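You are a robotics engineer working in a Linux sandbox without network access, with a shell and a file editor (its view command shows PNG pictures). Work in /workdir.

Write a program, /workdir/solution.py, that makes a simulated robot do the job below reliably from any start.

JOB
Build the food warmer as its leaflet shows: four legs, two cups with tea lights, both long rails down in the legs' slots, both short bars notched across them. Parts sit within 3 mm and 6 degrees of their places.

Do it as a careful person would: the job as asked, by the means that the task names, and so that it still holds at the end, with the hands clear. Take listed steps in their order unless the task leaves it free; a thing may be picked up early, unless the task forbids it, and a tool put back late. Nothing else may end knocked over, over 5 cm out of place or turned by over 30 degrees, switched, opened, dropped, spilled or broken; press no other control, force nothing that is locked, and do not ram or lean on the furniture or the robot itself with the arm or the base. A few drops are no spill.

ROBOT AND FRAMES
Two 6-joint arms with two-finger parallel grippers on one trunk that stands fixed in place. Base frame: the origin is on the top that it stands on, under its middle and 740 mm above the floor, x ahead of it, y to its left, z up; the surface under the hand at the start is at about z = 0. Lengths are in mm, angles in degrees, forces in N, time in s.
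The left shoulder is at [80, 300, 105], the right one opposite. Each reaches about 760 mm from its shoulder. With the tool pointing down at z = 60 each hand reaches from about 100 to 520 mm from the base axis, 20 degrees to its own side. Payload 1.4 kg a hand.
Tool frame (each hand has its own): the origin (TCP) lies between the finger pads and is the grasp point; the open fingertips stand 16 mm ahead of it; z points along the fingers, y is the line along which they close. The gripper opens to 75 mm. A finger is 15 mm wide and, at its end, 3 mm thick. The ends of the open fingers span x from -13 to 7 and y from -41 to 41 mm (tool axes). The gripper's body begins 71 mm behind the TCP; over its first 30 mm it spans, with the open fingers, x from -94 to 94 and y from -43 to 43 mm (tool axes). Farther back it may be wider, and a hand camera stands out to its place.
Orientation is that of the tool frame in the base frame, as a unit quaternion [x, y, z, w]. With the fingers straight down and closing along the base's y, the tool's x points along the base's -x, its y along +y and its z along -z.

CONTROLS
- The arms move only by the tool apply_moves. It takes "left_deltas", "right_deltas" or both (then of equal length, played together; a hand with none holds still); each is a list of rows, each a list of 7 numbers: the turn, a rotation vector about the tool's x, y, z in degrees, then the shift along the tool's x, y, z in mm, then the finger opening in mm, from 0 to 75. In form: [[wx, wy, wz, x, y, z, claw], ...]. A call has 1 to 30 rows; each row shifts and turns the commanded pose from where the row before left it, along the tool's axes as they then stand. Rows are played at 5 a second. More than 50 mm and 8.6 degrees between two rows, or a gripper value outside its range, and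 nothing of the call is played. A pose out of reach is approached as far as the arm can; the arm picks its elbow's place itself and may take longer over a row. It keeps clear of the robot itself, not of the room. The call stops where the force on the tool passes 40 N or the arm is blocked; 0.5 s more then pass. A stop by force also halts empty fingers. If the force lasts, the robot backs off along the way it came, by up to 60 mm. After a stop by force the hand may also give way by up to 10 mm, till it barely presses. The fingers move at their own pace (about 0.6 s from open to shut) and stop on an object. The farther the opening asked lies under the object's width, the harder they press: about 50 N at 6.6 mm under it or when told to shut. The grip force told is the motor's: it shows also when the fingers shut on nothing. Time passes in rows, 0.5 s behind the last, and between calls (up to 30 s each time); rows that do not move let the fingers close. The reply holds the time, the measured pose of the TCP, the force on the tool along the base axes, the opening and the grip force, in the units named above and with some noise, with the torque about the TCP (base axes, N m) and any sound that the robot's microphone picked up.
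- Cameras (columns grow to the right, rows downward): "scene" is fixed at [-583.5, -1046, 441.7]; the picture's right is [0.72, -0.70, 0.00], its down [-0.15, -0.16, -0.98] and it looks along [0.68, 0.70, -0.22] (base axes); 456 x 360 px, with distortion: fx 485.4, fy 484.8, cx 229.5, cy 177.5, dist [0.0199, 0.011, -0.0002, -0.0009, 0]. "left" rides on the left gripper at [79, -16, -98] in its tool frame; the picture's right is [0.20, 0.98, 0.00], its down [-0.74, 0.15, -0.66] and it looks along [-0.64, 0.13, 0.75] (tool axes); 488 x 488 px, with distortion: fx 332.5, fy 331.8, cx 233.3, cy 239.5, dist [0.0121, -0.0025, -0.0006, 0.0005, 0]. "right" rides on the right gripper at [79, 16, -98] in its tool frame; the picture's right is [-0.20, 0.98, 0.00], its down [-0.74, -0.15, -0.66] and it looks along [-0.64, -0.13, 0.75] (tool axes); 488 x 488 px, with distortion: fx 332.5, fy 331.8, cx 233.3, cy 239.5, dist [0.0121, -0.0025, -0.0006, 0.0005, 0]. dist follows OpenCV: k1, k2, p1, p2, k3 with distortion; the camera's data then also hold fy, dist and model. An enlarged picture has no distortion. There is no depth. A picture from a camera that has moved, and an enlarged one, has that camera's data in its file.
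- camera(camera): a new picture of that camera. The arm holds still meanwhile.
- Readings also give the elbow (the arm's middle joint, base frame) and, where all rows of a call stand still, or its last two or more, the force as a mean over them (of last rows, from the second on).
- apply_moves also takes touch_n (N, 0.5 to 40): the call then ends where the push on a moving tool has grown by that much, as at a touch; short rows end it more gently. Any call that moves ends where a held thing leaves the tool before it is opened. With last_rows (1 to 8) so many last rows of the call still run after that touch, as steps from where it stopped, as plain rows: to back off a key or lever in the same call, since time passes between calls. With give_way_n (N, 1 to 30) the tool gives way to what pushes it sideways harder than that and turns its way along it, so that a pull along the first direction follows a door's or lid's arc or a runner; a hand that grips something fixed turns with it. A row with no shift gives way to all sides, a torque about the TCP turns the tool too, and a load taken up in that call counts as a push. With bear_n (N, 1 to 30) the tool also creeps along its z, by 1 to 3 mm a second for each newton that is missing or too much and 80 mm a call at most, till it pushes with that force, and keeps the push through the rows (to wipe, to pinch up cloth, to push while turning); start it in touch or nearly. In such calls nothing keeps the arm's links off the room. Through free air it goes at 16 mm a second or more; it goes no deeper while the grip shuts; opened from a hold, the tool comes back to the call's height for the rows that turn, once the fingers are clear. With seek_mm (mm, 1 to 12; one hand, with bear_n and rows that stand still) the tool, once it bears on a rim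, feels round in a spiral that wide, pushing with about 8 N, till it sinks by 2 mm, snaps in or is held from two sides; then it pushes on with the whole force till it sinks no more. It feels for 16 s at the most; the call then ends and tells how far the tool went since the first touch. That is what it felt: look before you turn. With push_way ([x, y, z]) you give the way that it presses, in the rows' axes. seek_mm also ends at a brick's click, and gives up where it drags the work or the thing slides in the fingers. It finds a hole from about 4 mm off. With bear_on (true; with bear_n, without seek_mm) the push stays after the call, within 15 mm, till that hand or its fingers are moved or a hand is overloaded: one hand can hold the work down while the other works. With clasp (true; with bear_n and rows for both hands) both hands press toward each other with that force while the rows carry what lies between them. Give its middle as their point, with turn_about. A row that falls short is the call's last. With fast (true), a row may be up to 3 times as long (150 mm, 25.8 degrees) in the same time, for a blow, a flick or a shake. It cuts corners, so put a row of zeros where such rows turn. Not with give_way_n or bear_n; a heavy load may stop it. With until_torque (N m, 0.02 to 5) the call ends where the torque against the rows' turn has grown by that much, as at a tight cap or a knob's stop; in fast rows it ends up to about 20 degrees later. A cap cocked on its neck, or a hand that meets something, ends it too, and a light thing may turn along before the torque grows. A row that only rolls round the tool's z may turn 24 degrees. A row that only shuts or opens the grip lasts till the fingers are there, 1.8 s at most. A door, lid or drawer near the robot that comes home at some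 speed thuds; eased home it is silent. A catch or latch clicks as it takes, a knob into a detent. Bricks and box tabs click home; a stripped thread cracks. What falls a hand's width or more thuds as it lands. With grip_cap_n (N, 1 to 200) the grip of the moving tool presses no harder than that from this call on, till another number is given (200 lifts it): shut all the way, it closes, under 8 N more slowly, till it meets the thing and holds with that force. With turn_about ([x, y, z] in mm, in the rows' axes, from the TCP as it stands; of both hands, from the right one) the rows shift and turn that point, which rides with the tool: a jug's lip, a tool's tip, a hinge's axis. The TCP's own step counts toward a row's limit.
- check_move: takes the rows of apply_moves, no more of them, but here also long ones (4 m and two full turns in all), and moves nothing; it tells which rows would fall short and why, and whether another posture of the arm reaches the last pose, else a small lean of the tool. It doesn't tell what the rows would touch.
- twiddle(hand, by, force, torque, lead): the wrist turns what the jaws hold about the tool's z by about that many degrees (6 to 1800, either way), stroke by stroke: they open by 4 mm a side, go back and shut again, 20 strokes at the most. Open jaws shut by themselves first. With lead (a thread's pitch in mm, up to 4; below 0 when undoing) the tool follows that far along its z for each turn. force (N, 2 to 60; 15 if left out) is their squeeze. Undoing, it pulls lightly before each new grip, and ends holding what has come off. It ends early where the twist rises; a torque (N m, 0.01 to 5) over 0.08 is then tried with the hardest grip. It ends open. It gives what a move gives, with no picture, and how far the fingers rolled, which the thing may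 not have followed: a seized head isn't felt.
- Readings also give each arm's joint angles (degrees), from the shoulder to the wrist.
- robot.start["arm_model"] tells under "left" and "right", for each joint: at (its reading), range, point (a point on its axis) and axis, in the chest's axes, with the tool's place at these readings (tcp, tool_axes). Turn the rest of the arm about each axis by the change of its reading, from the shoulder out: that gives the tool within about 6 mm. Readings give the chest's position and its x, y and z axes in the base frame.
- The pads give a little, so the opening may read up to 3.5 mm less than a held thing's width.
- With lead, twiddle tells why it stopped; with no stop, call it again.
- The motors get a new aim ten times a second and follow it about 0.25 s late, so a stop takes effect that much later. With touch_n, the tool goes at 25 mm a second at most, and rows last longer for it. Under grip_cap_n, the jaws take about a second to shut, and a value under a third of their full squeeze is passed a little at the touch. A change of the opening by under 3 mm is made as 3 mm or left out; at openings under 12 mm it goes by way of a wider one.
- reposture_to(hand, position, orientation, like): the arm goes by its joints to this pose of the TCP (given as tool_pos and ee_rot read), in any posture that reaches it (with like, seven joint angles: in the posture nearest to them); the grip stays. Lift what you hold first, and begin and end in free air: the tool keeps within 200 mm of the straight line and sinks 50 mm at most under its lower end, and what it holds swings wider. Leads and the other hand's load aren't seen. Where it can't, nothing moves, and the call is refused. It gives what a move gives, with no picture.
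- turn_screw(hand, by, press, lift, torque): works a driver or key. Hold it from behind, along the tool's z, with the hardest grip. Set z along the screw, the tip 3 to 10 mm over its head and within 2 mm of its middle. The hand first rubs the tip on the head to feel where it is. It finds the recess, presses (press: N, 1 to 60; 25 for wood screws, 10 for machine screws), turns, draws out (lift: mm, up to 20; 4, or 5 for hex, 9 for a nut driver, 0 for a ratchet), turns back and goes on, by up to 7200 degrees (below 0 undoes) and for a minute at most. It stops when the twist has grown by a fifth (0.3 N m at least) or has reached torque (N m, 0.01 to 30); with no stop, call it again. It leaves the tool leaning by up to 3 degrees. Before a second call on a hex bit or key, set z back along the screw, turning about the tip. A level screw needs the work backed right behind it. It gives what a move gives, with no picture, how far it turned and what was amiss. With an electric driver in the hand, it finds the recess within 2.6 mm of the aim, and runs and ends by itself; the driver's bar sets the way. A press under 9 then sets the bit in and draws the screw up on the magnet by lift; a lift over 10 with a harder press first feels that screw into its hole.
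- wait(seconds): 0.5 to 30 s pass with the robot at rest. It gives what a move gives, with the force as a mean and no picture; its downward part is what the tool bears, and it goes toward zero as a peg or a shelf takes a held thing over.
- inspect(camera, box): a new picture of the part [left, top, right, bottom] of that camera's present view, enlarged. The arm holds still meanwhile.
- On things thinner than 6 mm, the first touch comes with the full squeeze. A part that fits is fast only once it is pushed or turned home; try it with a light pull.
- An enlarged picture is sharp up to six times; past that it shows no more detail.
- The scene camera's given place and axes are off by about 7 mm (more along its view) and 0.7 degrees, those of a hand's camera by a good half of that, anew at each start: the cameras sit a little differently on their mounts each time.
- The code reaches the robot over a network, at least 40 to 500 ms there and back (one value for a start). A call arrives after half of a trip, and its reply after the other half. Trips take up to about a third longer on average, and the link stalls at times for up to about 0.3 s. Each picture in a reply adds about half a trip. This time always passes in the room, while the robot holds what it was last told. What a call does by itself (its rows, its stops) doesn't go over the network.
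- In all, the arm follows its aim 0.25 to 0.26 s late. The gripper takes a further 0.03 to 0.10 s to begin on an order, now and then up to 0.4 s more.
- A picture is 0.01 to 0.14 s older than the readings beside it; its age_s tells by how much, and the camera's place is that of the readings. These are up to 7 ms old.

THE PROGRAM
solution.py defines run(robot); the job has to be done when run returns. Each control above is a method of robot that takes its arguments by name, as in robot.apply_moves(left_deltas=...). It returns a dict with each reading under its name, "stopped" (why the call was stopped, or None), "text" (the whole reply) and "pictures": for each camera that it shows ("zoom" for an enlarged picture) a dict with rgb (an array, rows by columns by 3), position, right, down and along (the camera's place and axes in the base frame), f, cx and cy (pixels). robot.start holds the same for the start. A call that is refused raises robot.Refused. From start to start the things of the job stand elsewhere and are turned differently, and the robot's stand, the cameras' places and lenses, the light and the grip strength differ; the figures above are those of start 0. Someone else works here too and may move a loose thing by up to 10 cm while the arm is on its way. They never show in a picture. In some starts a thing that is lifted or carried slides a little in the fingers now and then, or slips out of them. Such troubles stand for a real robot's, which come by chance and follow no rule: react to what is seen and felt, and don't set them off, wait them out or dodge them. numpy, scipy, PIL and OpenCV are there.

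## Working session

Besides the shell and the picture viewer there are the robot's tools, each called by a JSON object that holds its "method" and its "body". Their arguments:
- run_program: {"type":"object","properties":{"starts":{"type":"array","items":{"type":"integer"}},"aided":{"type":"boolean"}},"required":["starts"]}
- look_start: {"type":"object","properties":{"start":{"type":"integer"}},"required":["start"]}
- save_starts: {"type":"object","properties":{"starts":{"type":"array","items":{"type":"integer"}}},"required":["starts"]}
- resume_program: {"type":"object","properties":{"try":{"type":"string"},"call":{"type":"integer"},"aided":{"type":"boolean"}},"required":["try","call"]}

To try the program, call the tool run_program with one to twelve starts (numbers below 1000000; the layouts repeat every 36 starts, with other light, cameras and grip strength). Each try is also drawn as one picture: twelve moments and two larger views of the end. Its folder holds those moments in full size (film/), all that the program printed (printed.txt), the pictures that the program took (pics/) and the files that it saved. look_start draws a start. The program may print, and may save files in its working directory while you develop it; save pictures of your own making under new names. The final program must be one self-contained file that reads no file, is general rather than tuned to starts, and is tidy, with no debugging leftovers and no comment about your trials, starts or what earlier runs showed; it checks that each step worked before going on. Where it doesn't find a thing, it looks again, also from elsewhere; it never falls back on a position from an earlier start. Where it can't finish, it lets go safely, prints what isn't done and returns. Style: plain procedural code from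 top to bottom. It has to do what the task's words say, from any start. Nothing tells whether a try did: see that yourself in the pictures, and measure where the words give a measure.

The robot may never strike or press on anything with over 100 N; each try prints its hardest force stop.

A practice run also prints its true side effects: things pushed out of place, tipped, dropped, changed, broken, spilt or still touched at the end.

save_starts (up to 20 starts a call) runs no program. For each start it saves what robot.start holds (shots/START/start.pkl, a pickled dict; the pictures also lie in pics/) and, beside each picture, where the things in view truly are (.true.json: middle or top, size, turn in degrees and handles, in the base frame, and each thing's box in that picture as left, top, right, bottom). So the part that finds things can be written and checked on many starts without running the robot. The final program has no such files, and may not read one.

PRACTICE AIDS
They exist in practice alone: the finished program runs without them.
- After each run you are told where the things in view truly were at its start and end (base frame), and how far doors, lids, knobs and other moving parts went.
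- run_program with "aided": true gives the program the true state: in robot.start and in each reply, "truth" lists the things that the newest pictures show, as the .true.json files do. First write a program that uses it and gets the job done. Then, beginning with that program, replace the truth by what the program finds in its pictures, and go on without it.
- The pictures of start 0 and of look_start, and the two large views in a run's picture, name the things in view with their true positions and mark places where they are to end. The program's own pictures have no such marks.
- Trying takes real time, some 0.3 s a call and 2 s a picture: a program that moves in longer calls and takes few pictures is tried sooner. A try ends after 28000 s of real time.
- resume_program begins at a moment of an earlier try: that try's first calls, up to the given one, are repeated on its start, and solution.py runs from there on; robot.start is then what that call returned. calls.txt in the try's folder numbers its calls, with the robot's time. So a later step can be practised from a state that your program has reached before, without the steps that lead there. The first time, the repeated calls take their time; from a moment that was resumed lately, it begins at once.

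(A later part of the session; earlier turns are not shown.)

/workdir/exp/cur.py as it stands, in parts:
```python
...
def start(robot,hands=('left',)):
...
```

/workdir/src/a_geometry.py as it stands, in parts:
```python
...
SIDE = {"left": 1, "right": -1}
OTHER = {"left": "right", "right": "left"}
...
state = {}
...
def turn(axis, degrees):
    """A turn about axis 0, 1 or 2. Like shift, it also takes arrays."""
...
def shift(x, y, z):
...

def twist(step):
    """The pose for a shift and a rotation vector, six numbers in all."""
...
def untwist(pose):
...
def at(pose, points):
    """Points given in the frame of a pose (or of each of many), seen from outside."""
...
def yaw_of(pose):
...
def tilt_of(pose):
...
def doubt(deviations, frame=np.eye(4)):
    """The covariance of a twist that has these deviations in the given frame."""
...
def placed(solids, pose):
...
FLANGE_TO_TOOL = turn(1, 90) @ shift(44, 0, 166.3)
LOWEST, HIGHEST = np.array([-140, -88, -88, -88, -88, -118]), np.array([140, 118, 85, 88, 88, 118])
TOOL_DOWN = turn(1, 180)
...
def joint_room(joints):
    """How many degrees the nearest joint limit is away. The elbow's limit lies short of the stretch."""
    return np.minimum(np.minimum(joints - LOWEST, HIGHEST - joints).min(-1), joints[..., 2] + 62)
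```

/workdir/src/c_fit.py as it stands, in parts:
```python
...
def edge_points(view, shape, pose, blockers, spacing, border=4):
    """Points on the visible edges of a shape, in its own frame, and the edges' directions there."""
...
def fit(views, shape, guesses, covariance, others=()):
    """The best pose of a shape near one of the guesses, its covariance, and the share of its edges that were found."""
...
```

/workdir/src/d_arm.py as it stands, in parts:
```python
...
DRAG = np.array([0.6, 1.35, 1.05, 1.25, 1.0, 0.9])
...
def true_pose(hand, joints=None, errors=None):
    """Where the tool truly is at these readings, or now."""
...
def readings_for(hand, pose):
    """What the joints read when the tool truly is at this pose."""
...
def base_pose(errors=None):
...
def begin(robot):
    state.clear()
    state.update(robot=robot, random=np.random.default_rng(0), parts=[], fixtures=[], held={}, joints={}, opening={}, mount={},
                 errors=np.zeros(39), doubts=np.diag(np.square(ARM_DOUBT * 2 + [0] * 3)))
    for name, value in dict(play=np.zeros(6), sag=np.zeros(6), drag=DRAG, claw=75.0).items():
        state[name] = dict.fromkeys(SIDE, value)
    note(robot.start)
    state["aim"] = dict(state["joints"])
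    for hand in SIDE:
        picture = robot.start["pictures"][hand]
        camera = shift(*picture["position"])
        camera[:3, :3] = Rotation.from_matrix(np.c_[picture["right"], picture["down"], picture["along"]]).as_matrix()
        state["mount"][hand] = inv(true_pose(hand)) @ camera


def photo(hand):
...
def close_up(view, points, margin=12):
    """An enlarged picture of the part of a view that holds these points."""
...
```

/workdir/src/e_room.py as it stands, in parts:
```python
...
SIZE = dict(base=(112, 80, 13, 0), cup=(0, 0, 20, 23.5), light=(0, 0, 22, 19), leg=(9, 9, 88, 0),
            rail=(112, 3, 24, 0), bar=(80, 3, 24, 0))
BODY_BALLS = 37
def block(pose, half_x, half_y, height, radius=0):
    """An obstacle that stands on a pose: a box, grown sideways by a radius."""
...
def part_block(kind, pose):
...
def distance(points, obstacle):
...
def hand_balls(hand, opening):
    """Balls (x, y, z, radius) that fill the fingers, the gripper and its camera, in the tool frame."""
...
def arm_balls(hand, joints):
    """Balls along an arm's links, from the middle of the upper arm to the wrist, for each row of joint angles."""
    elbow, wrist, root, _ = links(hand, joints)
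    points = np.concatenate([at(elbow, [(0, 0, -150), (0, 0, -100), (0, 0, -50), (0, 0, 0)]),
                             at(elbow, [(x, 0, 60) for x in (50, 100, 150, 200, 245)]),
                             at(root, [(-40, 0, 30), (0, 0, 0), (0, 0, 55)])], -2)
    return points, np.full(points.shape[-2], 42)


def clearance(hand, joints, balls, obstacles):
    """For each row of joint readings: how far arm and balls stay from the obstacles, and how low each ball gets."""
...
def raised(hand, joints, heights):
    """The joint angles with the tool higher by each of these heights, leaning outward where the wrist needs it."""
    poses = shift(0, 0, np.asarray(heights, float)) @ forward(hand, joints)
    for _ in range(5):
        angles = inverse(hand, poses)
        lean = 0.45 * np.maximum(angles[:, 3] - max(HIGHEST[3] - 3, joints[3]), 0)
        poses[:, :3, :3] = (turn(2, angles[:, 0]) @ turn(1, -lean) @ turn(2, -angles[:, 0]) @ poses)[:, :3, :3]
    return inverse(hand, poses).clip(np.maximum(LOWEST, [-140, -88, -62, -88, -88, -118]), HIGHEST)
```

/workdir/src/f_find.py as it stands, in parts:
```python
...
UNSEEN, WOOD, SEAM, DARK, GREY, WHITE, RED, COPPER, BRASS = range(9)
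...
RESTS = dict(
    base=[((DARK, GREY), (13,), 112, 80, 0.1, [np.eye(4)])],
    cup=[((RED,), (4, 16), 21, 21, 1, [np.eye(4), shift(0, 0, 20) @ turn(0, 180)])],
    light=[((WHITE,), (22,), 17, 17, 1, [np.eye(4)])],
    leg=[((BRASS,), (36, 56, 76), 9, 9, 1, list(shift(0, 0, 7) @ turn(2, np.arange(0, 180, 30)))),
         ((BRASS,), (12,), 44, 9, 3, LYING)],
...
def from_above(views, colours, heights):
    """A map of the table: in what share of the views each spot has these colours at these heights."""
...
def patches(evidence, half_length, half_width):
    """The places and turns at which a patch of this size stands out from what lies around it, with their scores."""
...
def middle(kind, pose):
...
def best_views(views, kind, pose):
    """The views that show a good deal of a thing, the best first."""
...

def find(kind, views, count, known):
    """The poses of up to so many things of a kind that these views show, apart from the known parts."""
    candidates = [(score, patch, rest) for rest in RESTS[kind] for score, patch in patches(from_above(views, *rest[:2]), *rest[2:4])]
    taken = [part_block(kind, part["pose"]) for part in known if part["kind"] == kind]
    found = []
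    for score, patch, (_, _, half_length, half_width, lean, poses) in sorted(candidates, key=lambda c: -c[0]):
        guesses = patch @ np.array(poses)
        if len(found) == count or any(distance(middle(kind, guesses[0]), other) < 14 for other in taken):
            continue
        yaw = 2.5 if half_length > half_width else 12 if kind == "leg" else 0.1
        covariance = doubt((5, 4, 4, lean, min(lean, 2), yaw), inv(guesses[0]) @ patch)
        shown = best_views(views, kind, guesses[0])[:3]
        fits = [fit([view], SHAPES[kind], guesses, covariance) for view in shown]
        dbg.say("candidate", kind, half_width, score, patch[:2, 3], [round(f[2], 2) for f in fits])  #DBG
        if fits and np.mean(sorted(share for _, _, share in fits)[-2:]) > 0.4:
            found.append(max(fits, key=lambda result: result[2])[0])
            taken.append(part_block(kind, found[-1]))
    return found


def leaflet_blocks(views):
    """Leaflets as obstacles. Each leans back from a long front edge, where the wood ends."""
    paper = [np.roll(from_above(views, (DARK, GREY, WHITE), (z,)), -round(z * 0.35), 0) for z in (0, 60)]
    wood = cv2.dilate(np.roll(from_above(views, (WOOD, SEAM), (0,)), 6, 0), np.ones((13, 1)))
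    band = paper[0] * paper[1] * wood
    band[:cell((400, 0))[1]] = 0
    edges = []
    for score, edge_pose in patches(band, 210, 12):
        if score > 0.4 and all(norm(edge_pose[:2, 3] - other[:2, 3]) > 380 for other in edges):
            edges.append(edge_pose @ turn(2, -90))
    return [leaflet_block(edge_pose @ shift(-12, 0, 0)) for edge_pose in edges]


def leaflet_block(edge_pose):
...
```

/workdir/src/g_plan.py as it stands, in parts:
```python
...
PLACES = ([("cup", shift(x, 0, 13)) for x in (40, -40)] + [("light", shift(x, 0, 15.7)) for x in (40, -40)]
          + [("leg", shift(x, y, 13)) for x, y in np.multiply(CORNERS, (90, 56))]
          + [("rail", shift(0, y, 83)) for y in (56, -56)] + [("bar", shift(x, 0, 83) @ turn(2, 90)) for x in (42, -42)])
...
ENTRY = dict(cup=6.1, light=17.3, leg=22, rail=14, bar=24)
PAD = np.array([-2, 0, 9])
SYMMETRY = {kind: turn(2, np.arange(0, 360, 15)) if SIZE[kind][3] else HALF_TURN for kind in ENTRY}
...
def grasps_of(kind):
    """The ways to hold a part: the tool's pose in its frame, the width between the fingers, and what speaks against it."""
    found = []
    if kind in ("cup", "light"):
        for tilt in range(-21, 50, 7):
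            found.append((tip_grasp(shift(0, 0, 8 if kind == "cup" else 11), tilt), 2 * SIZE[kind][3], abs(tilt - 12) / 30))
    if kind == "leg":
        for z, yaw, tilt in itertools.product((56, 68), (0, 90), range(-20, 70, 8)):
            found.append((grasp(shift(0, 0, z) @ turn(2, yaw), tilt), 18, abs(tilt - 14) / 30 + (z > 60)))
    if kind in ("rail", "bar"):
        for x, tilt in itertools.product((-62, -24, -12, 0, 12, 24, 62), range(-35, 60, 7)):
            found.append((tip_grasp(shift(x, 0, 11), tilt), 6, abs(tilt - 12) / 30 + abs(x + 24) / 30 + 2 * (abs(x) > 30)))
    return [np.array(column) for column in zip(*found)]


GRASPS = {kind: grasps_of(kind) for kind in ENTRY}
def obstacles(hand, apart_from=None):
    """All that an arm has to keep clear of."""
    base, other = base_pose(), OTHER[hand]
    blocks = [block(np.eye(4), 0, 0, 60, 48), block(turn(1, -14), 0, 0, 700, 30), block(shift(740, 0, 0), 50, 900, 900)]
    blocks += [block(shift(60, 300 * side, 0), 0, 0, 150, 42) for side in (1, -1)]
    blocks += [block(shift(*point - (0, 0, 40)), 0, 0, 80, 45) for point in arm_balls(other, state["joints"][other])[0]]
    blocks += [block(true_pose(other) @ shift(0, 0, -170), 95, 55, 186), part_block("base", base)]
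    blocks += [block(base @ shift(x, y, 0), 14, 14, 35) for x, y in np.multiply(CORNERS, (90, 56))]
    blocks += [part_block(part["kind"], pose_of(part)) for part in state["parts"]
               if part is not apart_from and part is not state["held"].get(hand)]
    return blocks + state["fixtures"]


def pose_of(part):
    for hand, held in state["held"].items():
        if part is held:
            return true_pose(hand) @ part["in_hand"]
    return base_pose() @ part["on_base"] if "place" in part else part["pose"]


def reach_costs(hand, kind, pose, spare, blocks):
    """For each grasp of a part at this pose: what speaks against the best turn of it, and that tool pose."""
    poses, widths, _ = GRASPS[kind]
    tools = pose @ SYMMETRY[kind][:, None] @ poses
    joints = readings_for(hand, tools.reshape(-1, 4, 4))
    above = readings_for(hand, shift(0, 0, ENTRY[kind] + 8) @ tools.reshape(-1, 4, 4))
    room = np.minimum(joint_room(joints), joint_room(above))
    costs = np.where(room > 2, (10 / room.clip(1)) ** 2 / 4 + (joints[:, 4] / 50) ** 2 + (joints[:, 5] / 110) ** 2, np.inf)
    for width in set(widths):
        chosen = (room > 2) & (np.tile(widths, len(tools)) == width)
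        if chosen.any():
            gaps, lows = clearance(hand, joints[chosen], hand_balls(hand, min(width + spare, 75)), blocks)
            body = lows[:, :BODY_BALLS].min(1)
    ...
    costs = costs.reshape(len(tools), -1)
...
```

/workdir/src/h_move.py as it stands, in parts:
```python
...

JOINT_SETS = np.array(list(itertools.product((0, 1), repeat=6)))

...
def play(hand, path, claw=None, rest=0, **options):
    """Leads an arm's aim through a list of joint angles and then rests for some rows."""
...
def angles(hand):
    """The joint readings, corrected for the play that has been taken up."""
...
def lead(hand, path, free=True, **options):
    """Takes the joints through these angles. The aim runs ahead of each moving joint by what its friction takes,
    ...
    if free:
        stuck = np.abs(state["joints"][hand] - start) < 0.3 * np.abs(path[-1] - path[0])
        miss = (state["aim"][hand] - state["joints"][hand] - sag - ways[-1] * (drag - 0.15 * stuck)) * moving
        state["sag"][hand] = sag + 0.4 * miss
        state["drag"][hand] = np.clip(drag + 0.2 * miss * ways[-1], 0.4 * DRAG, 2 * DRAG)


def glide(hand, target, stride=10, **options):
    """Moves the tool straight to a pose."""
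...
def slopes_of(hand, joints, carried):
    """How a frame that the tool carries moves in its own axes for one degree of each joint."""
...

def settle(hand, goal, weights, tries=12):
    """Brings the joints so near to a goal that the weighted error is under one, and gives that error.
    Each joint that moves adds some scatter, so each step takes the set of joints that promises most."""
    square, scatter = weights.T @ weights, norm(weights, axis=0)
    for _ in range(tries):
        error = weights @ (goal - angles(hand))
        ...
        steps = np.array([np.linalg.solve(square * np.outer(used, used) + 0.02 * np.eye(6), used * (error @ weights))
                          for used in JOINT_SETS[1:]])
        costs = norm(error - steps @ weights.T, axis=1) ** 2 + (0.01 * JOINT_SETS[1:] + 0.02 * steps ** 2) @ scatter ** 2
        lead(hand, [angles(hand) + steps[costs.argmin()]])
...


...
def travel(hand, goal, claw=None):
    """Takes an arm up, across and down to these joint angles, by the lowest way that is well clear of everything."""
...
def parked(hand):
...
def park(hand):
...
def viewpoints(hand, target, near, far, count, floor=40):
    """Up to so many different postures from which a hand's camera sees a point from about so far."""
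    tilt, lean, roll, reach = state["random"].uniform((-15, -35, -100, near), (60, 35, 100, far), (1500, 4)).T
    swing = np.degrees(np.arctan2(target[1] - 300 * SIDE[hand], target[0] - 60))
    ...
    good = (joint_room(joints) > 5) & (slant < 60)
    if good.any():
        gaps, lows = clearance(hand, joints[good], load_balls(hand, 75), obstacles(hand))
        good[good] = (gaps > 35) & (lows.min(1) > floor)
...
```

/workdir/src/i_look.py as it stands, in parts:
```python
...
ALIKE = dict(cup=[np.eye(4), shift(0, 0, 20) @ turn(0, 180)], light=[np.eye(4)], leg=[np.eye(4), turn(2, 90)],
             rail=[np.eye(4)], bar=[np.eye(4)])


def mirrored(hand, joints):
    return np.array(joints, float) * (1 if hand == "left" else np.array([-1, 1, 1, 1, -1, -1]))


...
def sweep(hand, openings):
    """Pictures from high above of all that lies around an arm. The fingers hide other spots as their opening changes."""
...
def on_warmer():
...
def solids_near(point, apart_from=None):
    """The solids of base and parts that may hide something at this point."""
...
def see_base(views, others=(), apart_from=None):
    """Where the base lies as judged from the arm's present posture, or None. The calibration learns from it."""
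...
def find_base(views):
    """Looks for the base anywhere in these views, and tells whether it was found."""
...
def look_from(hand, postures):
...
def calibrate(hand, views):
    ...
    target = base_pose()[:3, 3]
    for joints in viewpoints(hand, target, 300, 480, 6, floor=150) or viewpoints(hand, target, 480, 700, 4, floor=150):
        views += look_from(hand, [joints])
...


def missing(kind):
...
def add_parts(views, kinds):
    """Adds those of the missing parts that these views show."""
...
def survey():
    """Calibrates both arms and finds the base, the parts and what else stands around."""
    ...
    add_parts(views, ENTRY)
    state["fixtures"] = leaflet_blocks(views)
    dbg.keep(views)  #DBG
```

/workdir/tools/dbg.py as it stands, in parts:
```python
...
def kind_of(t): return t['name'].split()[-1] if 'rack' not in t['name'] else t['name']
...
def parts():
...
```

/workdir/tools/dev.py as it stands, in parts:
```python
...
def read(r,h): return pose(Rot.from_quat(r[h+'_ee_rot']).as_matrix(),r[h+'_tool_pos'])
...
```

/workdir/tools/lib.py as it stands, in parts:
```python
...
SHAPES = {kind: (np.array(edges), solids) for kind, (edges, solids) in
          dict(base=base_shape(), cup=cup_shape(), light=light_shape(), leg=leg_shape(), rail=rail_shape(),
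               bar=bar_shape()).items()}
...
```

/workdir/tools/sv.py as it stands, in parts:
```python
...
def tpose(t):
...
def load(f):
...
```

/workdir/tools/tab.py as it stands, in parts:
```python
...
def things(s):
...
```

```bash
cd /workdir; python - <<'E'
p='src/e_room.py'; s=open(p).read()
s=s.replace("[(0, 0, -150), (0, 0, -100), (0, 0, -50), (0, 0, 0)]","[(0, 0, -100), (0, 0, -50), (0, 0, 0)]")
s=s.replace("np.maximum(LOWEST, [-140, -88, -62, -88, -88, -118])","LOWEST")
open(p,'w').write(s)
p='src/a_geometry.py'; s=open(p).read()
s=s.replace("np.array([-140, -88, -88, -88, -88, -118])","np.array([-140, -88, -62, -88, -88, -118])")
s=s.replace('''    """How many degrees the nearest joint limit is away. The elbow's limit lies short of the stretch."""
    return np.minimum(np.minimum(joints - LOWEST, HIGHEST - joints).min(-1), joints[..., 2] + 62)''','''    """How many degrees the nearest joint limit is away. The elbow's limit lies short of the stretch."""
    return np.minimum(joints - LOWEST, HIGHEST - joints).min(-1)''')
open(p,'w').write(s)
p='src/h_move.py'; s=open(p).read()
s=s.replace("JOINT_SETS = np.array(list(itertools.product((0, 1), repeat=6)))","JOINT_SETS = np.array(list(itertools.product((0, 1), repeat=6)))[1:]\nSCATTER = np.array([0.12, 0.2, 0.28, 0.2, 0.13, 0.15])")
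s=s.replace("for used in JOINT_SETS[1:]])","for used in JOINT_SETS])").replace("(0.01 * JOINT_SETS[1:] + 0.02 * steps ** 2) @ scatter ** 2","(JOINT_SETS * SCATTER ** 2 + 0.02 * steps ** 2) @ np.diag(square)")
s=s.replace("    square, scatter = weights.T @ weights, norm(weights, axis=0)\n","    square = weights.T @ weights\n").replace("tries=12","tries=16")
s=s.replace("sag + 0.4 * miss","sag + 0.3 * miss.clip(-1, 1)").replace("drag + 0.2 * miss * ways[-1], 0.4 * DRAG, 2 * DRAG","drag + 0.1 * miss * ways[-1], 0.6 * DRAG, 1.5 * DRAG").replace("drag - 0.15 * stuck","drag - 0.1 * stuck")
open(p,'w').write(s)
p='src/g_plan.py'; s=open(p).read()
s=s[:s.index("def reach_costs")]
s+='''def reach_costs(hand, poses, grasps, opening, blocks):
    """What speaks against each grasp of a part, and which of these poses of it suits that grasp best."""
    tools = (poses[:, None] @ grasps).reshape(-1, 4, 4)
    joints = readings_for(hand, tools)
    room = np.minimum(joint_room(joints), joint_room(readings_for(hand, shift(0, 0, 30) @ tools)))
    costs = np.where(room > 1, (5 / room.clip(1)) ** 2 + (joints[:, 4] / 50) ** 2 + (joints[:, 5] / 110) ** 2, np.inf)
    costs += (-35 - joints[:, 2]).clip(0) / 6
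    if (room > 1).any():
        gaps, lows = clearance(hand, joints[room > 1], hand_balls(hand, opening), blocks)
        body = lows[:, :BODY_BALLS].min(1)
        gaps = np.minimum(gaps, np.minimum(body - 6, lows.min(1) + 4))
        costs[room > 1] += np.where(gaps > 2, 20 / gaps.clip(1) + (40 - body).clip(0) / 8, np.inf)
    costs = costs.reshape(len(poses), -1)
    return costs.min(0), poses[costs.argmin(0)]


def seat_of(place):
    """A place's pose on the base, moved along with the parts that carry it."""
    kind, seat = PLACES[place]
    spots, moves = [], []
    for part in on_warmer():
        nominal = PLACES[part["place"]][1]
        for spot in at(seat, BEARINGS.get((kind, part["kind"]), np.zeros((0, 3)))):
            if distance(spot, part_block(part["kind"], nominal)) < 5:
                spots.append(spot)
                moves.append(at(part["on_base"] @ inv(nominal), spot) - spot)
    if not spots:
        return seat
    moves = np.array(moves) @ seat[:3, :3]
    spread = at(inv(seat), spots)[:, 0]
    return seat @ shift(*moves.mean(0)[:2], 0) @ turn(2, np.degrees(spread @ moves[:, 1] / (spread @ spread + 1)))


def place_costs(hand, part, place, grasps):
    kind = part["kind"]
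    poses = shift(0, 0, 1.6 * LET_GO[kind]) @ base_pose() @ seat_of(place) @ SYMMETRY[kind]
    return reach_costs(hand, poses, grasps, WIDTH[kind] + 10, obstacles(hand, part))


def choose_job(places):
    """The part, hand, pose of the part and grasp that suit the most awkward of these places best, and that place."""
    kind = PLACES[places[0]][0]
    grasps, drawbacks = GRASPS[kind]
    jobs = {place: [] for place in places}
    for part, hand in itertools.product(loose(kind), SIDE):
        costs, poses = reach_costs(hand, part["pose"] @ SYMMETRY[kind], grasps, WIDTH[kind] + SPARE, obstacles(hand, part))
        for place in places:
            total = costs + drawbacks + place_costs(hand, part, place, grasps)[0] + 2 * part.get("failures", 0)
            best = total.argmin()
            if total[best] < np.inf:
                jobs[place].append((total[best], part, hand, poses[best], grasps[best], place))
    best = [min(found, key=lambda job: job[0]) for found in jobs.values() if found]
    dbg.say("jobs", kind, [(job[2], job[5], round(job[0], 1)) for job in best])  #DBG
    return max(best, key=lambda job: job[0])[1:] if best else None
'''
s=s.replace('''PAD = np.array([-2, 0, 9])''','''LET_GO = dict(cup=0, light=7.5, leg=0, rail=0, bar=0)
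WIDTH = dict(cup=47, light=38, leg=18, rail=6, bar=6)
# The points of a part at which another kind of part carries it.
BEARINGS = {("light", "cup"): [(0, 0, 0)], ("rail", "leg"): [(90, 0, 8), (-90, 0, 8)], ("bar", "rail"): [(56, 0, 12), (-56, 0, 12)]}
PAD, SPARE = np.array([-2, 0, 9]), 20''')
s=s.replace("the tool's pose in its frame, the width between the fingers, and what","the tool's pose in its frame, and what")
s=s.replace(" 2 * SIZE[kind][3], abs(tilt"," abs(tilt").replace("tilt), 18, abs","tilt), abs").replace("shift(x, 0, 11), tilt), 6, abs","shift(x, 0, 12), tilt), abs")
s=s.replace('''    blocks += [block(shift(*point - (0, 0, 40)), 0, 0, 80, 45) for point in arm_balls(other, state["joints"][other])[0]]
    blocks += [block(true_pose(other) @ shift(0, 0, -170), 95, 55, 186), part_block("base", base)]''','''    blocks += [block(shift(*point - (0, 0, 40)), 0, 0, 80, 45) for point in arm_balls(other, resting)[0]]
    blocks += [block(true_pose(other, resting) @ shift(0, 0, -170), 95, 55, 186), part_block("base", base)]''')
s=s.replace('''    base, other = base_pose(), OTHER[hand]
''','''    base, other = base_pose(), OTHER[hand]
    resting = angles(other) if other in state["held"] else parked(other)
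''')
s=s.replace('''def pose_of(part):''','''def loose(kind):
    return [part for part in state["parts"] if part["kind"] == kind and "place" not in part]


def pose_of(part):''')
s=s.replace('''    return blocks + state["fixtures"]''','''    blocks += [block(shift(*part["pose"][:2, 3], 0) @ turn(2, yaw_of(part["pose"])), 24, 24, 28) for part in loose("leg")
               if tilt_of(part["pose"]) < 20]
    return blocks + state["fixtures"]''')
open(p,'w').write(s)
p='src/i_look.py'; s=open(p).read()
s=s.replace('''    state["fixtures"] = leaflet_blocks(views)
    dbg''','''    edge_y = min(at(part["pose"], [(x * SIZE[part["kind"]][0], 0, 0) for x in (1, -1)])[:, 1].min() for part in state["parts"]) - 65
    state["fixtures"] = leaflet_blocks(views) + [block(shift(500, edge_y - 300, 0), 170, 300, 215),
                                                 block(shift(300, edge_y - 300, 0), 100, 300, 80)]
    dbg''')
s=s.replace('''[(RED''','''[(RED''')
s+='''

def seen_points(view, kind, pose):
    return at(pose, edge_points(view, SHAPES[kind], pose, view["gripper"], 4)[0])


def look_at(hand, kind, pose):
    """A picture, and an enlarged one of the part at this pose and of what lies just under it."""
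    view = photo(hand)
    points = seen_points(view, kind, pose)
    return [view] + ([close_up(view, np.r_[points, points - (0, 0, 10)], 16)] if len(points) else [])


def sight(hand, part, spread):
    """Measures a loose part that should be in sight, within about so many mm of where it was."""
    kind, pose = part["kind"], part["pose"]
    others = solids_near(middle(kind, pose), part)
    view = photo(hand)
    yaw = 0.1 if SIZE[kind][3] else spread * min(30 / SIZE[kind][0], 1)
    centre = shift(*middle(kind, pose) - pose[:3, 3]) @ pose
    frame = inv(pose) @ shift(*centre[:3, 3])
    pose, _, share = fit([view], SHAPES[kind], [pose], doubt((spread, spread, spread / 2, 1.5, 1.5, yaw), frame), others)
    points = seen_points(view, kind, pose)
    if len(points):
        views = [close_up(view, points), view]
        covariance = doubt((1.5, 1.5, 2, 1.5, 1.5, min(yaw, 3)), frame)
        pose, _, share = fit(views, SHAPES[kind], pose @ np.array(ALIKE[kind]), covariance, others)
    dbg.say("sight", share, dbg.off(kind, pose))  #DBG
    if share < ENOUGH[kind]:
        forget(part)
        raise RuntimeError(f"a {kind} is no longer where it was")
    part["pose"] = pose


def forget(part):
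    """Drops a part from the list, and remembers where to look for it."""
    state["last_seen"][part["kind"]] = middle(part["kind"], pose_of(part))
    state["parts"] = [other for other in state["parts"] if other is not part]
    state["held"] = {hand: other for hand, other in state["held"].items() if other is not part}


def see_held(hand, views):
    """Measures how the part lies in the hand."""
    part = state["held"][hand]
    kind, tool = part["kind"], views[0]["tool"]
    others = solids_near(tool[:3, 3], part)
    for slide in (1.5, 8):
        covariance = doubt((slide, 0.5, slide, 0.7, 1.3 * slide, 0.7), inv(part["in_hand"]) @ shift(*PAD))
        pose, _, share = fit(views[::-1], SHAPES[kind], [tool @ part["in_hand"]], covariance, others)
        if share > max(ENOUGH[kind], 0.8 * part.get("share", 0) * (slide < 8)):
            part.update(in_hand=inv(tool) @ pose, share=share)
            return
    raise RuntimeError(f"the {kind} has moved in the hand")


def measure(hand):
    """Measures the held part, and gives the pose of the base under it."""
    part = state["held"][hand]
    views = look_at(hand, part["kind"], pose_of(part))
    see_held(hand, views)
    base = see_base(views, placed(SHAPES[part["kind"]][1], pose_of(part)))
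    if base is None:
        state["last_seen"]["base"] = base_pose()[:3, 3]
        raise RuntimeError("the base is no longer where it was")
    return base


def look_for(kind):
    """Looks for a thing around where it was last seen, and then everywhere."""
    spot = state["last_seen"].pop(kind, base_pose()[:3, 3]) * (1, 1, 0)
    views = []
    for hand, everywhere in itertools.product(sorted(SIDE, key=lambda hand: -SIDE[hand] * spot[1]), (False, True)):
        park(OTHER[hand])
        views += sweep(hand, (10, 75, 75)) if everywhere else look_from(hand, viewpoints(hand, spot, 300, 450, 3, floor=150))
        if kind == "base" and views and find_base(views):
            return
        if kind != "base":
            add_parts(views, [kind])
            if not missing(kind):
                return
'''
s=s.replace('''def mirrored(''','''# The share of its edges by which a part is known.
ENOUGH = dict(cup=0.42, light=0.3, leg=0.4, rail=0.42, bar=0.42)


def mirrored(''').replace('''bar=[np.eye(4)])


# The share''','''bar=[np.eye(4)])
# The share''')
open(p,'w').write(s)
p='src/d_arm.py'; s=open(p).read()
s=s.replace("held={}, joints","held={}, last_seen={}, joints")
open(p,'w').write(s)
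p='src/f_find.py'; s=open(p).read()
s=s.replace("[np.eye(4), shift(0, 0, 20) @ turn(0, 180)])],","[np.eye(4)])],")
old=s[s.index("def find(kind"):s.index("def leaflet_blocks")]
new='''def find(kind, views, count, known):
    """The poses of up to so many things of a kind that these views show, apart from the known parts."""
    candidates = [(score - (norm(patch[:2, 3] - base_pose()[:2, 3]) / 900) ** 2, patch, rest) for rest in RESTS[kind]
                  for score, patch in patches(from_above(views, *rest[:2]), *rest[2:4])]
    taken = [part_block(kind, part["pose"]) for part in known if part["kind"] == kind]
    fitted = []
    for score, patch, (_, _, half_length, half_width, lean, poses) in sorted(candidates, key=lambda c: -c[0])[:count + 5]:
        guesses = patch @ np.array(poses)
        yaw = 2.5 if half_length > half_width else 12 if kind == "leg" else 0.1
        covariance = doubt((5, 4, 4, lean, min(lean, 2), yaw), inv(guesses[0]) @ patch)
        fits = [fit([view], SHAPES[kind], guesses, covariance) for view in best_views(views, kind, guesses[0])[:3]]
        fits = sorted((result for result in fits if result[2] > 0), key=lambda result: -result[2])[:2]
        dbg.say("candidate", kind, half_width, score, patch[:2, 3], np.array([f[2] for f in fits]))  #DBG
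        if fits and np.mean([share for _, _, share in fits]) > ENOUGH[kind]:
            fitted.append((score + 2 * np.mean([share for _, _, share in fits]), fits[0][0]))
    found = []
    for _, pose in sorted(fitted, key=lambda result: -result[0]):
        if len(found) < count and all(distance(middle(kind, pose), other) > 12 for other in taken):
            found.append(pose)
            taken.append(part_block(kind, pose))
    return found


'''
s=s.replace(old,new); open(p,'w').write(s)
E
cat > src/j_work.py <<'E'


# ---------------------------------------------------------------- taking and putting

# The heights over its place at which a part has to be lined up, and how well: along and about x, y and z.
GATES = dict(cup=(6.1,), light=(17.3,), leg=(22,), rail=(14, 4), bar=(24, 11.6))
LEEWAY = dict(cup=(0.6, 0.6, 2, 2, 2, 20), light=(0.8, 0.8, 2, 2.5, 2.5, 20), leg=(0.6, 0.6, 2, 1.5, 1.5, 1.7),
              rail=(1.4, 0.7, 2, 2, 0.8, 0.4), bar=(1, 1, 2, 2, 1.2, 0.8))
GRIP = dict(cup=25, light=15, leg=200, rail=200, bar=200)
HOVER = 4.5


def line_up(hand, tool, frame, leeway, tries=16):
    """Settles the tool at a pose, judged by the error of a frame that it carries."""
    goal = readings_for(hand, tool)
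    return settle(hand, goal, slopes_of(hand, goal, frame) / np.array(leeway)[:, None], tries)


def take(hand, part, grasp):
    """Picks a part up. If it turns out to lie otherwise than was planned for, it is left for a new plan."""
    kind, planned = part["kind"], part["pose"]
    opening = WIDTH[kind] + SPARE
    tool = planned @ grasp
    over = at(planned, np.concatenate([corners for corners, _ in SHAPES[kind][1]]))[:, 2].max()
    over += 10 - at(tool, hand_balls(hand, opening)[BODY_BALLS:, :3])[:, 2].min()
    stands = [shift(0, 0, max(over - back * -tool[2, 2], 0) + up) @ tool @ shift(0, 0, -back) for up in (0, 30) for back in (70, 45, 20)]
    joints = readings_for(hand, np.array(stands))
    gaps = clearance(hand, joints, hand_balls(hand, 75), obstacles(hand, part))[0]
    travel(hand, joints[np.argmax(np.minimum(gaps, 12) + 3 * np.minimum(joint_room(joints), 0))].clip(LOWEST, HIGHEST), 75)
    sight(hand, part, 8)
    change = untwist(inv(planned) @ part["pose"])
    if norm(change[:3]) > 30 or norm(change[3:]) > 15:
        return
    glide(hand, shift(0, 0, over) @ part["pose"] @ grasp, claw=opening)
    sight(hand, part, 2)
    leeway = (2, 1.2, 1.5, 1.5, 3, 1.5)
    line_up(hand, shift(0, 0, over) @ part["pose"] @ grasp, shift(*PAD), np.multiply(leeway, 2))
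    glide(hand, shift(0, 0, 1) @ part["pose"] @ grasp, 6)
    line_up(hand, part["pose"] @ grasp, shift(*PAD), leeway, 8)
    relax(hand, claw=0, rest=6, grip_cap_n=GRIP[kind])
    dbg.say("gripped", kind, state["opening"][hand], state["reply"][hand + "_gripper_force"])  #DBG
    part.update(in_hand=inv(grasp), share=0)
    state["held"][hand] = part
    if not holds(hand):
        let_go(hand)
        raise RuntimeError(f"the fingers missed a {kind}")
    glide(hand, shift(0, 0, 35) @ true_pose(hand), 4, free=False)


def holds(hand):
    return hand in state["held"] and -4 < state["opening"][hand] - WIDTH[state["held"][hand]["kind"]] < 2.5


def relax(hand, **options):
    """Takes the push out of an arm without moving it."""
    play(hand, [state["joints"][hand] + state["sag"][hand]], **options)


def let_go(hand):
    """Opens the fingers a little and draws them straight up."""
    part = state["held"][hand]
    part["pose"] = pose_of(part)
    del state["held"][hand]
    relax(hand, rest=1)
    play(hand, [], claw=WIDTH[part["kind"]] + 12, rest=4)
    glide(hand, shift(0, 0, 50 if part["kind"] == "leg" else 30) @ true_pose(hand), 6, free=False)


def height_over(hand, seat):
    """How far the higher end of the held part is above its seat."""
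    part = state["held"][hand]
    reach = 0.8 * SIZE[part["kind"]][0]
    return at(inv(seat) @ pose_of(part), [(reach, 0, 0), (-reach, 0, 0)])[:, 2].max()


def stroke_model(hand, seat, gate):
    """The joint angles from which the shoulder alone would swing the held part into a gate, and the weights of their errors."""
    part = state["held"][hand]
    goal = readings_for(hand, seat @ shift(0, 0, gate) @ inv(part["in_hand"]))
    slopes = slopes_of(hand, goal, part["in_hand"])
    shoulder = np.eye(6)[1] / slopes[2, 1]
    weights = slopes - np.outer((slopes @ shoulder) * (1, 1, 0, 1, 1, 1), slopes[2])
    return goal + HOVER * shoulder, weights / np.array(LEEWAY[part["kind"]])[:, None], shoulder


def pass_gate(hand, base, seat, gate):
    """Lines the held part up over a gate and lowers it. Gives the base's pose as last measured."""
    part = state["held"][hand]
    goal, weights, shoulder = stroke_model(hand, base @ seat, gate)
    glide(hand, true_pose(hand, goal), 6, free=False)
    for _ in range(4):
        settle(hand, goal, weights)
        base = measure(hand)
        goal, weights, shoulder = stroke_model(hand, base @ seat, gate)
        dbg.say("hover", weights @ (angles(hand) - goal))  #DBG
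        if norm(weights @ (angles(hand) - goal)) < 1.3:
            break
    for push in (3, 5, 8):
        if height_over(hand, base @ seat) > gate - 2:
            lead(hand, [angles(hand) - (height_over(hand, base @ seat) - gate + push) * shoulder], free=False)
            dbg.say("stroke", untwist(inv(base @ seat) @ pose_of(part)))  #DBG
    height, last = height_over(hand, base @ seat), gate
    while LET_GO[part["kind"]] + 1 < height < last - 1.5:
        depth = max(height - 9, LET_GO[part["kind"]] - 2.5)
        glide(hand, base @ seat @ shift(0, 0, depth) @ inv(part["in_hand"]), 3, free=False)
        height, last = height_over(hand, base @ seat), height
        dbg.say("down", untwist(inv(base @ seat) @ pose_of(part)))  #DBG
    return measure(hand)


def put(hand, place):
    """Sets the held part into its place and checks that it sits."""
    part = state["held"][hand]
    kind = part["kind"]
    costs, poses = place_costs(hand, part, place, inv(part["in_hand"])[None])
    seat = inv(base_pose()) @ shift(0, 0, -1.6 * LET_GO[kind]) @ poses[0]
    travel(hand, readings_for(hand, base_pose() @ seat @ shift(0, 0, ENTRY[kind] + 25) @ inv(part["in_hand"])).clip(LOWEST, HIGHEST))
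    state["doubts"][36:, 36:] += np.diag([0.5, 0.5, 0.2]) ** 2
    base, gate = measure(hand), ENTRY[kind]
    for _ in range(8):
        base = pass_gate(hand, base, seat, gate)
        height = height_over(hand, base @ seat)
        dbg.say("PASSED", kind, gate, "height", height, untwist(inv(base @ seat) @ pose_of(part)))  #DBG
        if height < min(GATES[kind]) - 2.2:
            let_go(hand)
            return check(hand, part, place, base @ seat)
        gate = max(gate for gate in GATES[kind] if gate < height + 2.3)
        glide(hand, shift(0, 0, gate + HOVER - height) @ true_pose(hand), 3, free=False)
    raise RuntimeError(f"a {kind} does not go in")


def check(hand, part, place, pose):
    """Looks at a part that was let go at this pose. If it sits in its place, it counts as part of the warmer."""
    kind, part["pose"] = part["kind"], pose
    glide(hand, true_pose(hand) @ shift(0, 0, -25), claw=75, rest=2, free=False)
    views = look_at(hand, kind, pose)
    pose, _, share = fit(views[::-1], SHAPES[kind], [pose], doubt((1.5, 1.5, 3, 2, 1.5, 0.1 if SIZE[kind][3] else 1.5)),
                         solids_near(pose[:3, 3], part))
    in_camera = inv(views[0]["pose"]) @ pose
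    base = see_base(views, placed(SHAPES[kind][1], pose))
    if share < ENOUGH[kind] or base is None:
        forget(part)
        raise RuntimeError(f"a {kind} is not where it was put")
    part["pose"] = views[0]["pose"] @ in_camera
    nominal = PLACES[place][1]
    on_base = min(inv(base) @ part["pose"] @ SYMMETRY[kind], key=lambda option: norm(untwist(inv(nominal) @ option)[3:]))
    dbg.say("CHECK", kind, share, untwist(inv(nominal) @ on_base))  #DBG
    off = untwist(inv(nominal) @ on_base)
    if norm(off[:2]) > 2.7 or abs(off[2]) + 0.8 * SIZE[kind][0] * abs(np.radians(off[4])) > 2.5 or tilt_of(on_base) > 5:
        raise RuntimeError(f"a {kind} does not sit in its place")
    part.update(place=place, on_base=nominal @ twist(off * (1, 1, 0, 0, 0, not SIZE[kind][3])))


def open_places():
    """The places of the first kind of part that is not complete."""
    places = [place for place in range(len(PLACES)) if all(part["place"] != place for part in on_warmer())]
    return [place for place in places if PLACES[place][0] == PLACES[places[0]][0]]


def next_step(places):
    kind = PLACES[places[0]][0]
    for hand, part in list(state["held"].items()):
        if not holds(hand):
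            forget(part)
    if "base" in state["last_seen"]:
        return look_for("base")
    for hand, part in state["held"].items():
        return put(hand, part["meant_for"])
    if missing(kind):
        look_for(kind)
    job = choose_job(places)
    if job is None:
        raise RuntimeError(f"no {kind} is within reach")
    part, hand, part["pose"], grasp, part["meant_for"] = job
    park(OTHER[hand])
    take(hand, part, grasp)


def run(robot):
    begin(robot)
    survey()
    troubles = 0
    while open_places() and troubles < 5:
        try:
            next_step(open_places())
        except RuntimeError as trouble:
            troubles += 1
            print(trouble)
            dbg.say("TROUBLE", trouble)  #DBG
    for hand in SIDE:
        park(hand)
    print("placed", len(on_warmer()))
E
python tools/build.py && cat > tools/pl.py <<'E'
from sv import *
from tab import things
LEAF={2:(583,-215),4:(583,-15),5:(583,-215),9:(583,-215),11:(583,-115),15:(583,-215),20:(583,-115),21:(583,-215),22:(533,35),24:(583,-215),26:(583,-215),30:(583,-115),31:(533,-165),32:(583,85),34:(583,-215)}
EXTRA={6:[(191,199)],32:[(501,375)]}
def setup(s):
    T=things(s); state.clear()
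    class R: start=pickle.load(open('shots/%d/start.pkl'%s,'rb'))
    begin(R); state['joints']={h:parked(h) for h in SIDE}; state['aim']=dict(state['joints']); state['play']={h:np.zeros(6) for h in SIDE}
    B=[tpose(t) for t in T if kind_of(t)=='base'][0]; state['errors'][36:]=B[0,3],B[1,3],yaw_of(B)
    state['parts']=[dict(kind=kind_of(t),pose=tpose(t)) for t in T if kind_of(t) in ENTRY]+[dict(kind='cup',pose=shift(*p,0)) for p in EXTRA.get(s,[])]
    L=[t['centre'][:2] for t in T if kind_of(t)=='leaflet']; L=L[0] if L else LEAF[s]
    lo=min(at(p['pose'],[(SIZE[p['kind']][0]*a,0,0) for a in(1,-1)])[:,1].min() for p in state['parts'])-65
    state['fixtures']=[leaflet_block(shift(L[0]-96,L[1],0)),block(shift(500,lo-300,0),170,300,215),block(shift(300,lo-300,0),100,300,80)]
if __name__=='__main__':
  for s in (map(int,sys.argv[1:]) if len(sys.argv)>1 else range(36)):
    setup(s); out=[]; t0=time.time(); C=[]; dbg.say=lambda *a: C.append(a)
    out.append('far%.0f'%max(norm(p['pose'][:2,3]-base_pose()[:2,3]) for p in state['parts']))
    out.append('vp%s'%[len(viewpoints(h,base_pose()[:3,3],300,480,6,150)) or -len(viewpoints(h,base_pose()[:3,3],480,700,6,150)) for h in SIDE])
    while open_places():
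        pl=open_places(); k=PLACES[pl[0]][0]; job=choose_job(pl)
        if job is None:
            out.append(k+':NONE'); part=(loose(k) or [dict(kind=k)])[0]; place=pl[0]
            if 'pose' not in part: state['parts'].append(part)
        else:
            part,h,P,g,place=job; out.append('%s%s%.0f'%(k[:2],h[0].upper(),max(c[2] for c in C[-1][2])))
        part.update(place=place,on_base=PLACES[place][1])
    print(s,*out,'%.0fs'%(time.time()-t0))
E
python tools/pl.py
```

```text
0 far346 vp[6, 6] cuR4 cuL4 liL5 liR5 leL3 leL2 leL2 leL2 raL3 raR3 baR3 baL3 1s
1 far339 vp[6, 6] cuL4 cuR4 liL5 liL5 leL3 leL2 leL2 leL2 raR2 raR6 baL4 baR3 1s
2 far412 vp[6, 6] cuL4 cuL4 liL4 liL5 leL2 leL2 leL2 leL2 raL2 raL3 baL2 baR3 1s
3 far383 vp[6, 6] cuL4 cuL4 liR4 liL5 leL2 leL2 leL2 leL2 raR3 raR2 baL3 baR4 1s
4 far373 vp[0, 6] cuL4 cuL5 liL4 liL5 leL2 leL2 leL2 leL2 raL6 raL3 baL3 baL4 1s
5 far333 vp[6, 6] cuL4 cuL5 liL5 liL5 leL2 leL2 leL2 leL2 raL3 raR2 baL3 baL4 1s
6 far313 vp[6, 6] cuL4 cuL4 liR4 liL5 leL2 leL2 leL2 leL2 raR3 rail:NONE baR3 baL3 1s
7 far311 vp[6, 6] cuL4 cuR4 liR5 liL5 leL3 leL2 leL2 leL2 raR4 raR3 baL3 baL4 1s
8 far389 vp[6, 6] cuL4 cuL4 liL5 liL5 leR3 leL2 leL2 leL2 raL3 raR3 baL3 baR3 1s
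9 far320 vp[6, 6] cuL4 cuL4 liL4 liL5 leL3 leL2 leL2 leL2 raR2 raL3 baL3 baL3 1s
10 far351 vp[6, 6] cuL5 cuL5 liL5 liL5 leL3 leL2 leL2 leL2 raL3 raL3 baR3 baR3 1s
11 far395 vp[6, 6] cuL4 cuL4 liL5 liL5 leL2 leL2 leL2 leL2 raL2 raL2 baL4 baL3 1s
12 far340 vp[6, 6] cuL4 cuR5 liL4 liL5 leL2 leL2 leL2 leL2 raR2 raR2 baL3 baL3 1s
13 far334 vp[6, 6] cuR4 cup:NONE liL5 liL5 leL3 leL2 leL2 leL2 raR3 raR4 baR4 baR3 1s
14 far300 vp[6, 6] cuL4 cup:NONE liR4 liL5 leL2 leL2 leL2 leL2 raR3 rail:NONE baR3 baL3 1s
15 far387 vp[6, 6] cuL4 cuL5 liL5 liL5 leL2 leL2 leL2 leL2 raR4 raR3 baL3 baL3 1s
16 far365 vp[6, 6] cuL4 cuL4 liL4 liL5 leL2 leL2 leL2 leL2 raR2 raR2 baR4 baR3 1s
17 far321 vp[6, 6] cuL4 cup:NONE liL5 liL5 leL3 leL2 leL2 leL2 raR8 raR3 baL8 baR4 1s
18 far365 vp[6, 6] cuL4 cuL4 liL5 liL5 leL3 leL2 leL2 leL2 raL4 raR3 baL4 baR5 1s
19 far329 vp[6, 6] cuL4 cuL4 liL5 liR5 leL3 leL2 leL2 leL2 raR5 raR3 baL3 baR3 1s
20 far318 vp[6, 6] cuL4 cup:NONE liL5 liL5 leL2 leL2 leL2 leL2 raL2 raL5 baL5 baL3 1s
21 far371 vp[6, 6] cuL4 cup:NONE liL4 liL5 leL2 leL3 leL3 leL4 raL4 raR3 baL2 baR3 1s
22 far410 vp[6, 6] cuL4 cuL4 liL4 liL5 leL2 leL2 leL2 leL2 raL2 raL2 baL3 baL3 1s
23 far366 vp[6, 6] cuR4 cuL4 liL5 liL5 leL3 leL2 leL2 leL2 raL2 raR4 baR4 baR4 1s
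24 far408 vp[6, 6] cuL4 cuL4 liL5 liL5 leL2 leL2 leL2 leL2 raL2 raL4 baL7 baL3 1s
25 far345 vp[6, 6] cuL4 cuL4 liL5 liR5 leL3 leL2 leL2 leL2 raL2 raR3 baR4 baR4 1s
26 far508 vp[6, 6] cuL5 cuL4 liL5 liL5 leL4 leL3 leL2 leL2 raL3 raL10 baL15 baL4 1s
27 far344 vp[6, 6] cuL4 cuL4 liL5 liL5 leL3 leL2 leL2 leL2 raL2 raL7 baL4 baR4 1s
28 far393 vp[6, 6] cuL4 cup:NONE liR5 light:NONE leL3 leL2 leL2 leL2 raR4 raR2 baL4 baL13 1s
29 far377 vp[6, 6] cuR4 cuL5 liL5 liL5 leL3 leL2 leL2 leL2 raL4 raR3 baR5 baR3 1s
30 far344 vp[6, 6] cuL4 cuL4 liL4 liL5 leL2 leL2 leL2 leL2 raL2 raL2 baL4 baL4 1s
31 far419 vp[6, 6] cuL4 cuL4 liL5 liL4 leL2 leL2 leL2 leL2 raL2 raL7 baL3 baR3 1s
32 far329 vp[6, 6] cuL4 cuL5 liL5 liL4 leL2 leL2 leL2 leL2 raL3 raL3 baL3 baL3 1s
33 far322 vp[6, 6] cuL4 cuL5 liL5 liL5 leL2 leL2 leL2 leL2 raL4 raR3 baL3 baR4 1s
34 far328 vp[6, 6] cuL4 cuL5 liL5 liL5 leL2 leL2 leL2 leL2 raL3 raR3 baL3 baL4 1s
35 far384 vp[6, 6] cuL4 cup:NONE liL5 liL5 leL3 leL2 leL2 leL2 raR5 raR3 baR3 baL3 1s
```

```bash
cd /workdir; python - <<'E'
p='src/h_move.py'; s=open(p).read()
s=s.replace('''    tilt, lean, roll, reach = state["random"].uniform((-15, -35, -100, near), (60, 35, 100, far), (1500, 4)).T''','''    tilt, lean, roll, reach = state["random"].uniform((-15, -45, -130, near), (60, 45, 130, far), (4000, 4)).T''')
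s=s.replace('''    if good.any():
        gaps, lows = clearance(hand, joints[good]''','''    good &= np.cumsum(good) < 400
    if good.any():
        gaps, lows = clearance(hand, joints[good]''')
open(p,'w').write(s)
p='src/i_look.py'; s=open(p).read()
s=s.replace("viewpoints(hand, target, 300, 480, 6, floor=150) or","viewpoints(hand, target, 240, 480, 6, floor=150) or").replace("viewpoints(hand, spot, 300, 450, 3","viewpoints(hand, spot, 240, 450, 3")
open(p,'w').write(s)
E
python tools/build.py; sed -i 's/300,480,6,150/240,480,6,150/' tools/pl.py; python tools/pl.py 4 32 22 2 9 | cut -c1-40; python -c "import solution"
```

```text
4 far373 vp[0, 6] cuL4 cuL5 liL4 liL5 le
32 far329 vp[6, 6] cuL4 cuL5 liL5 liL4 l
22 far410 vp[6, 6] cuL4 cuL4 liL4 liL5 l
2 far412 vp[6, 6] cuL4 cuL4 liL4 liL5 le
9 far320 vp[6, 6] cuL4 cuL4 liL4 liL5 le
```

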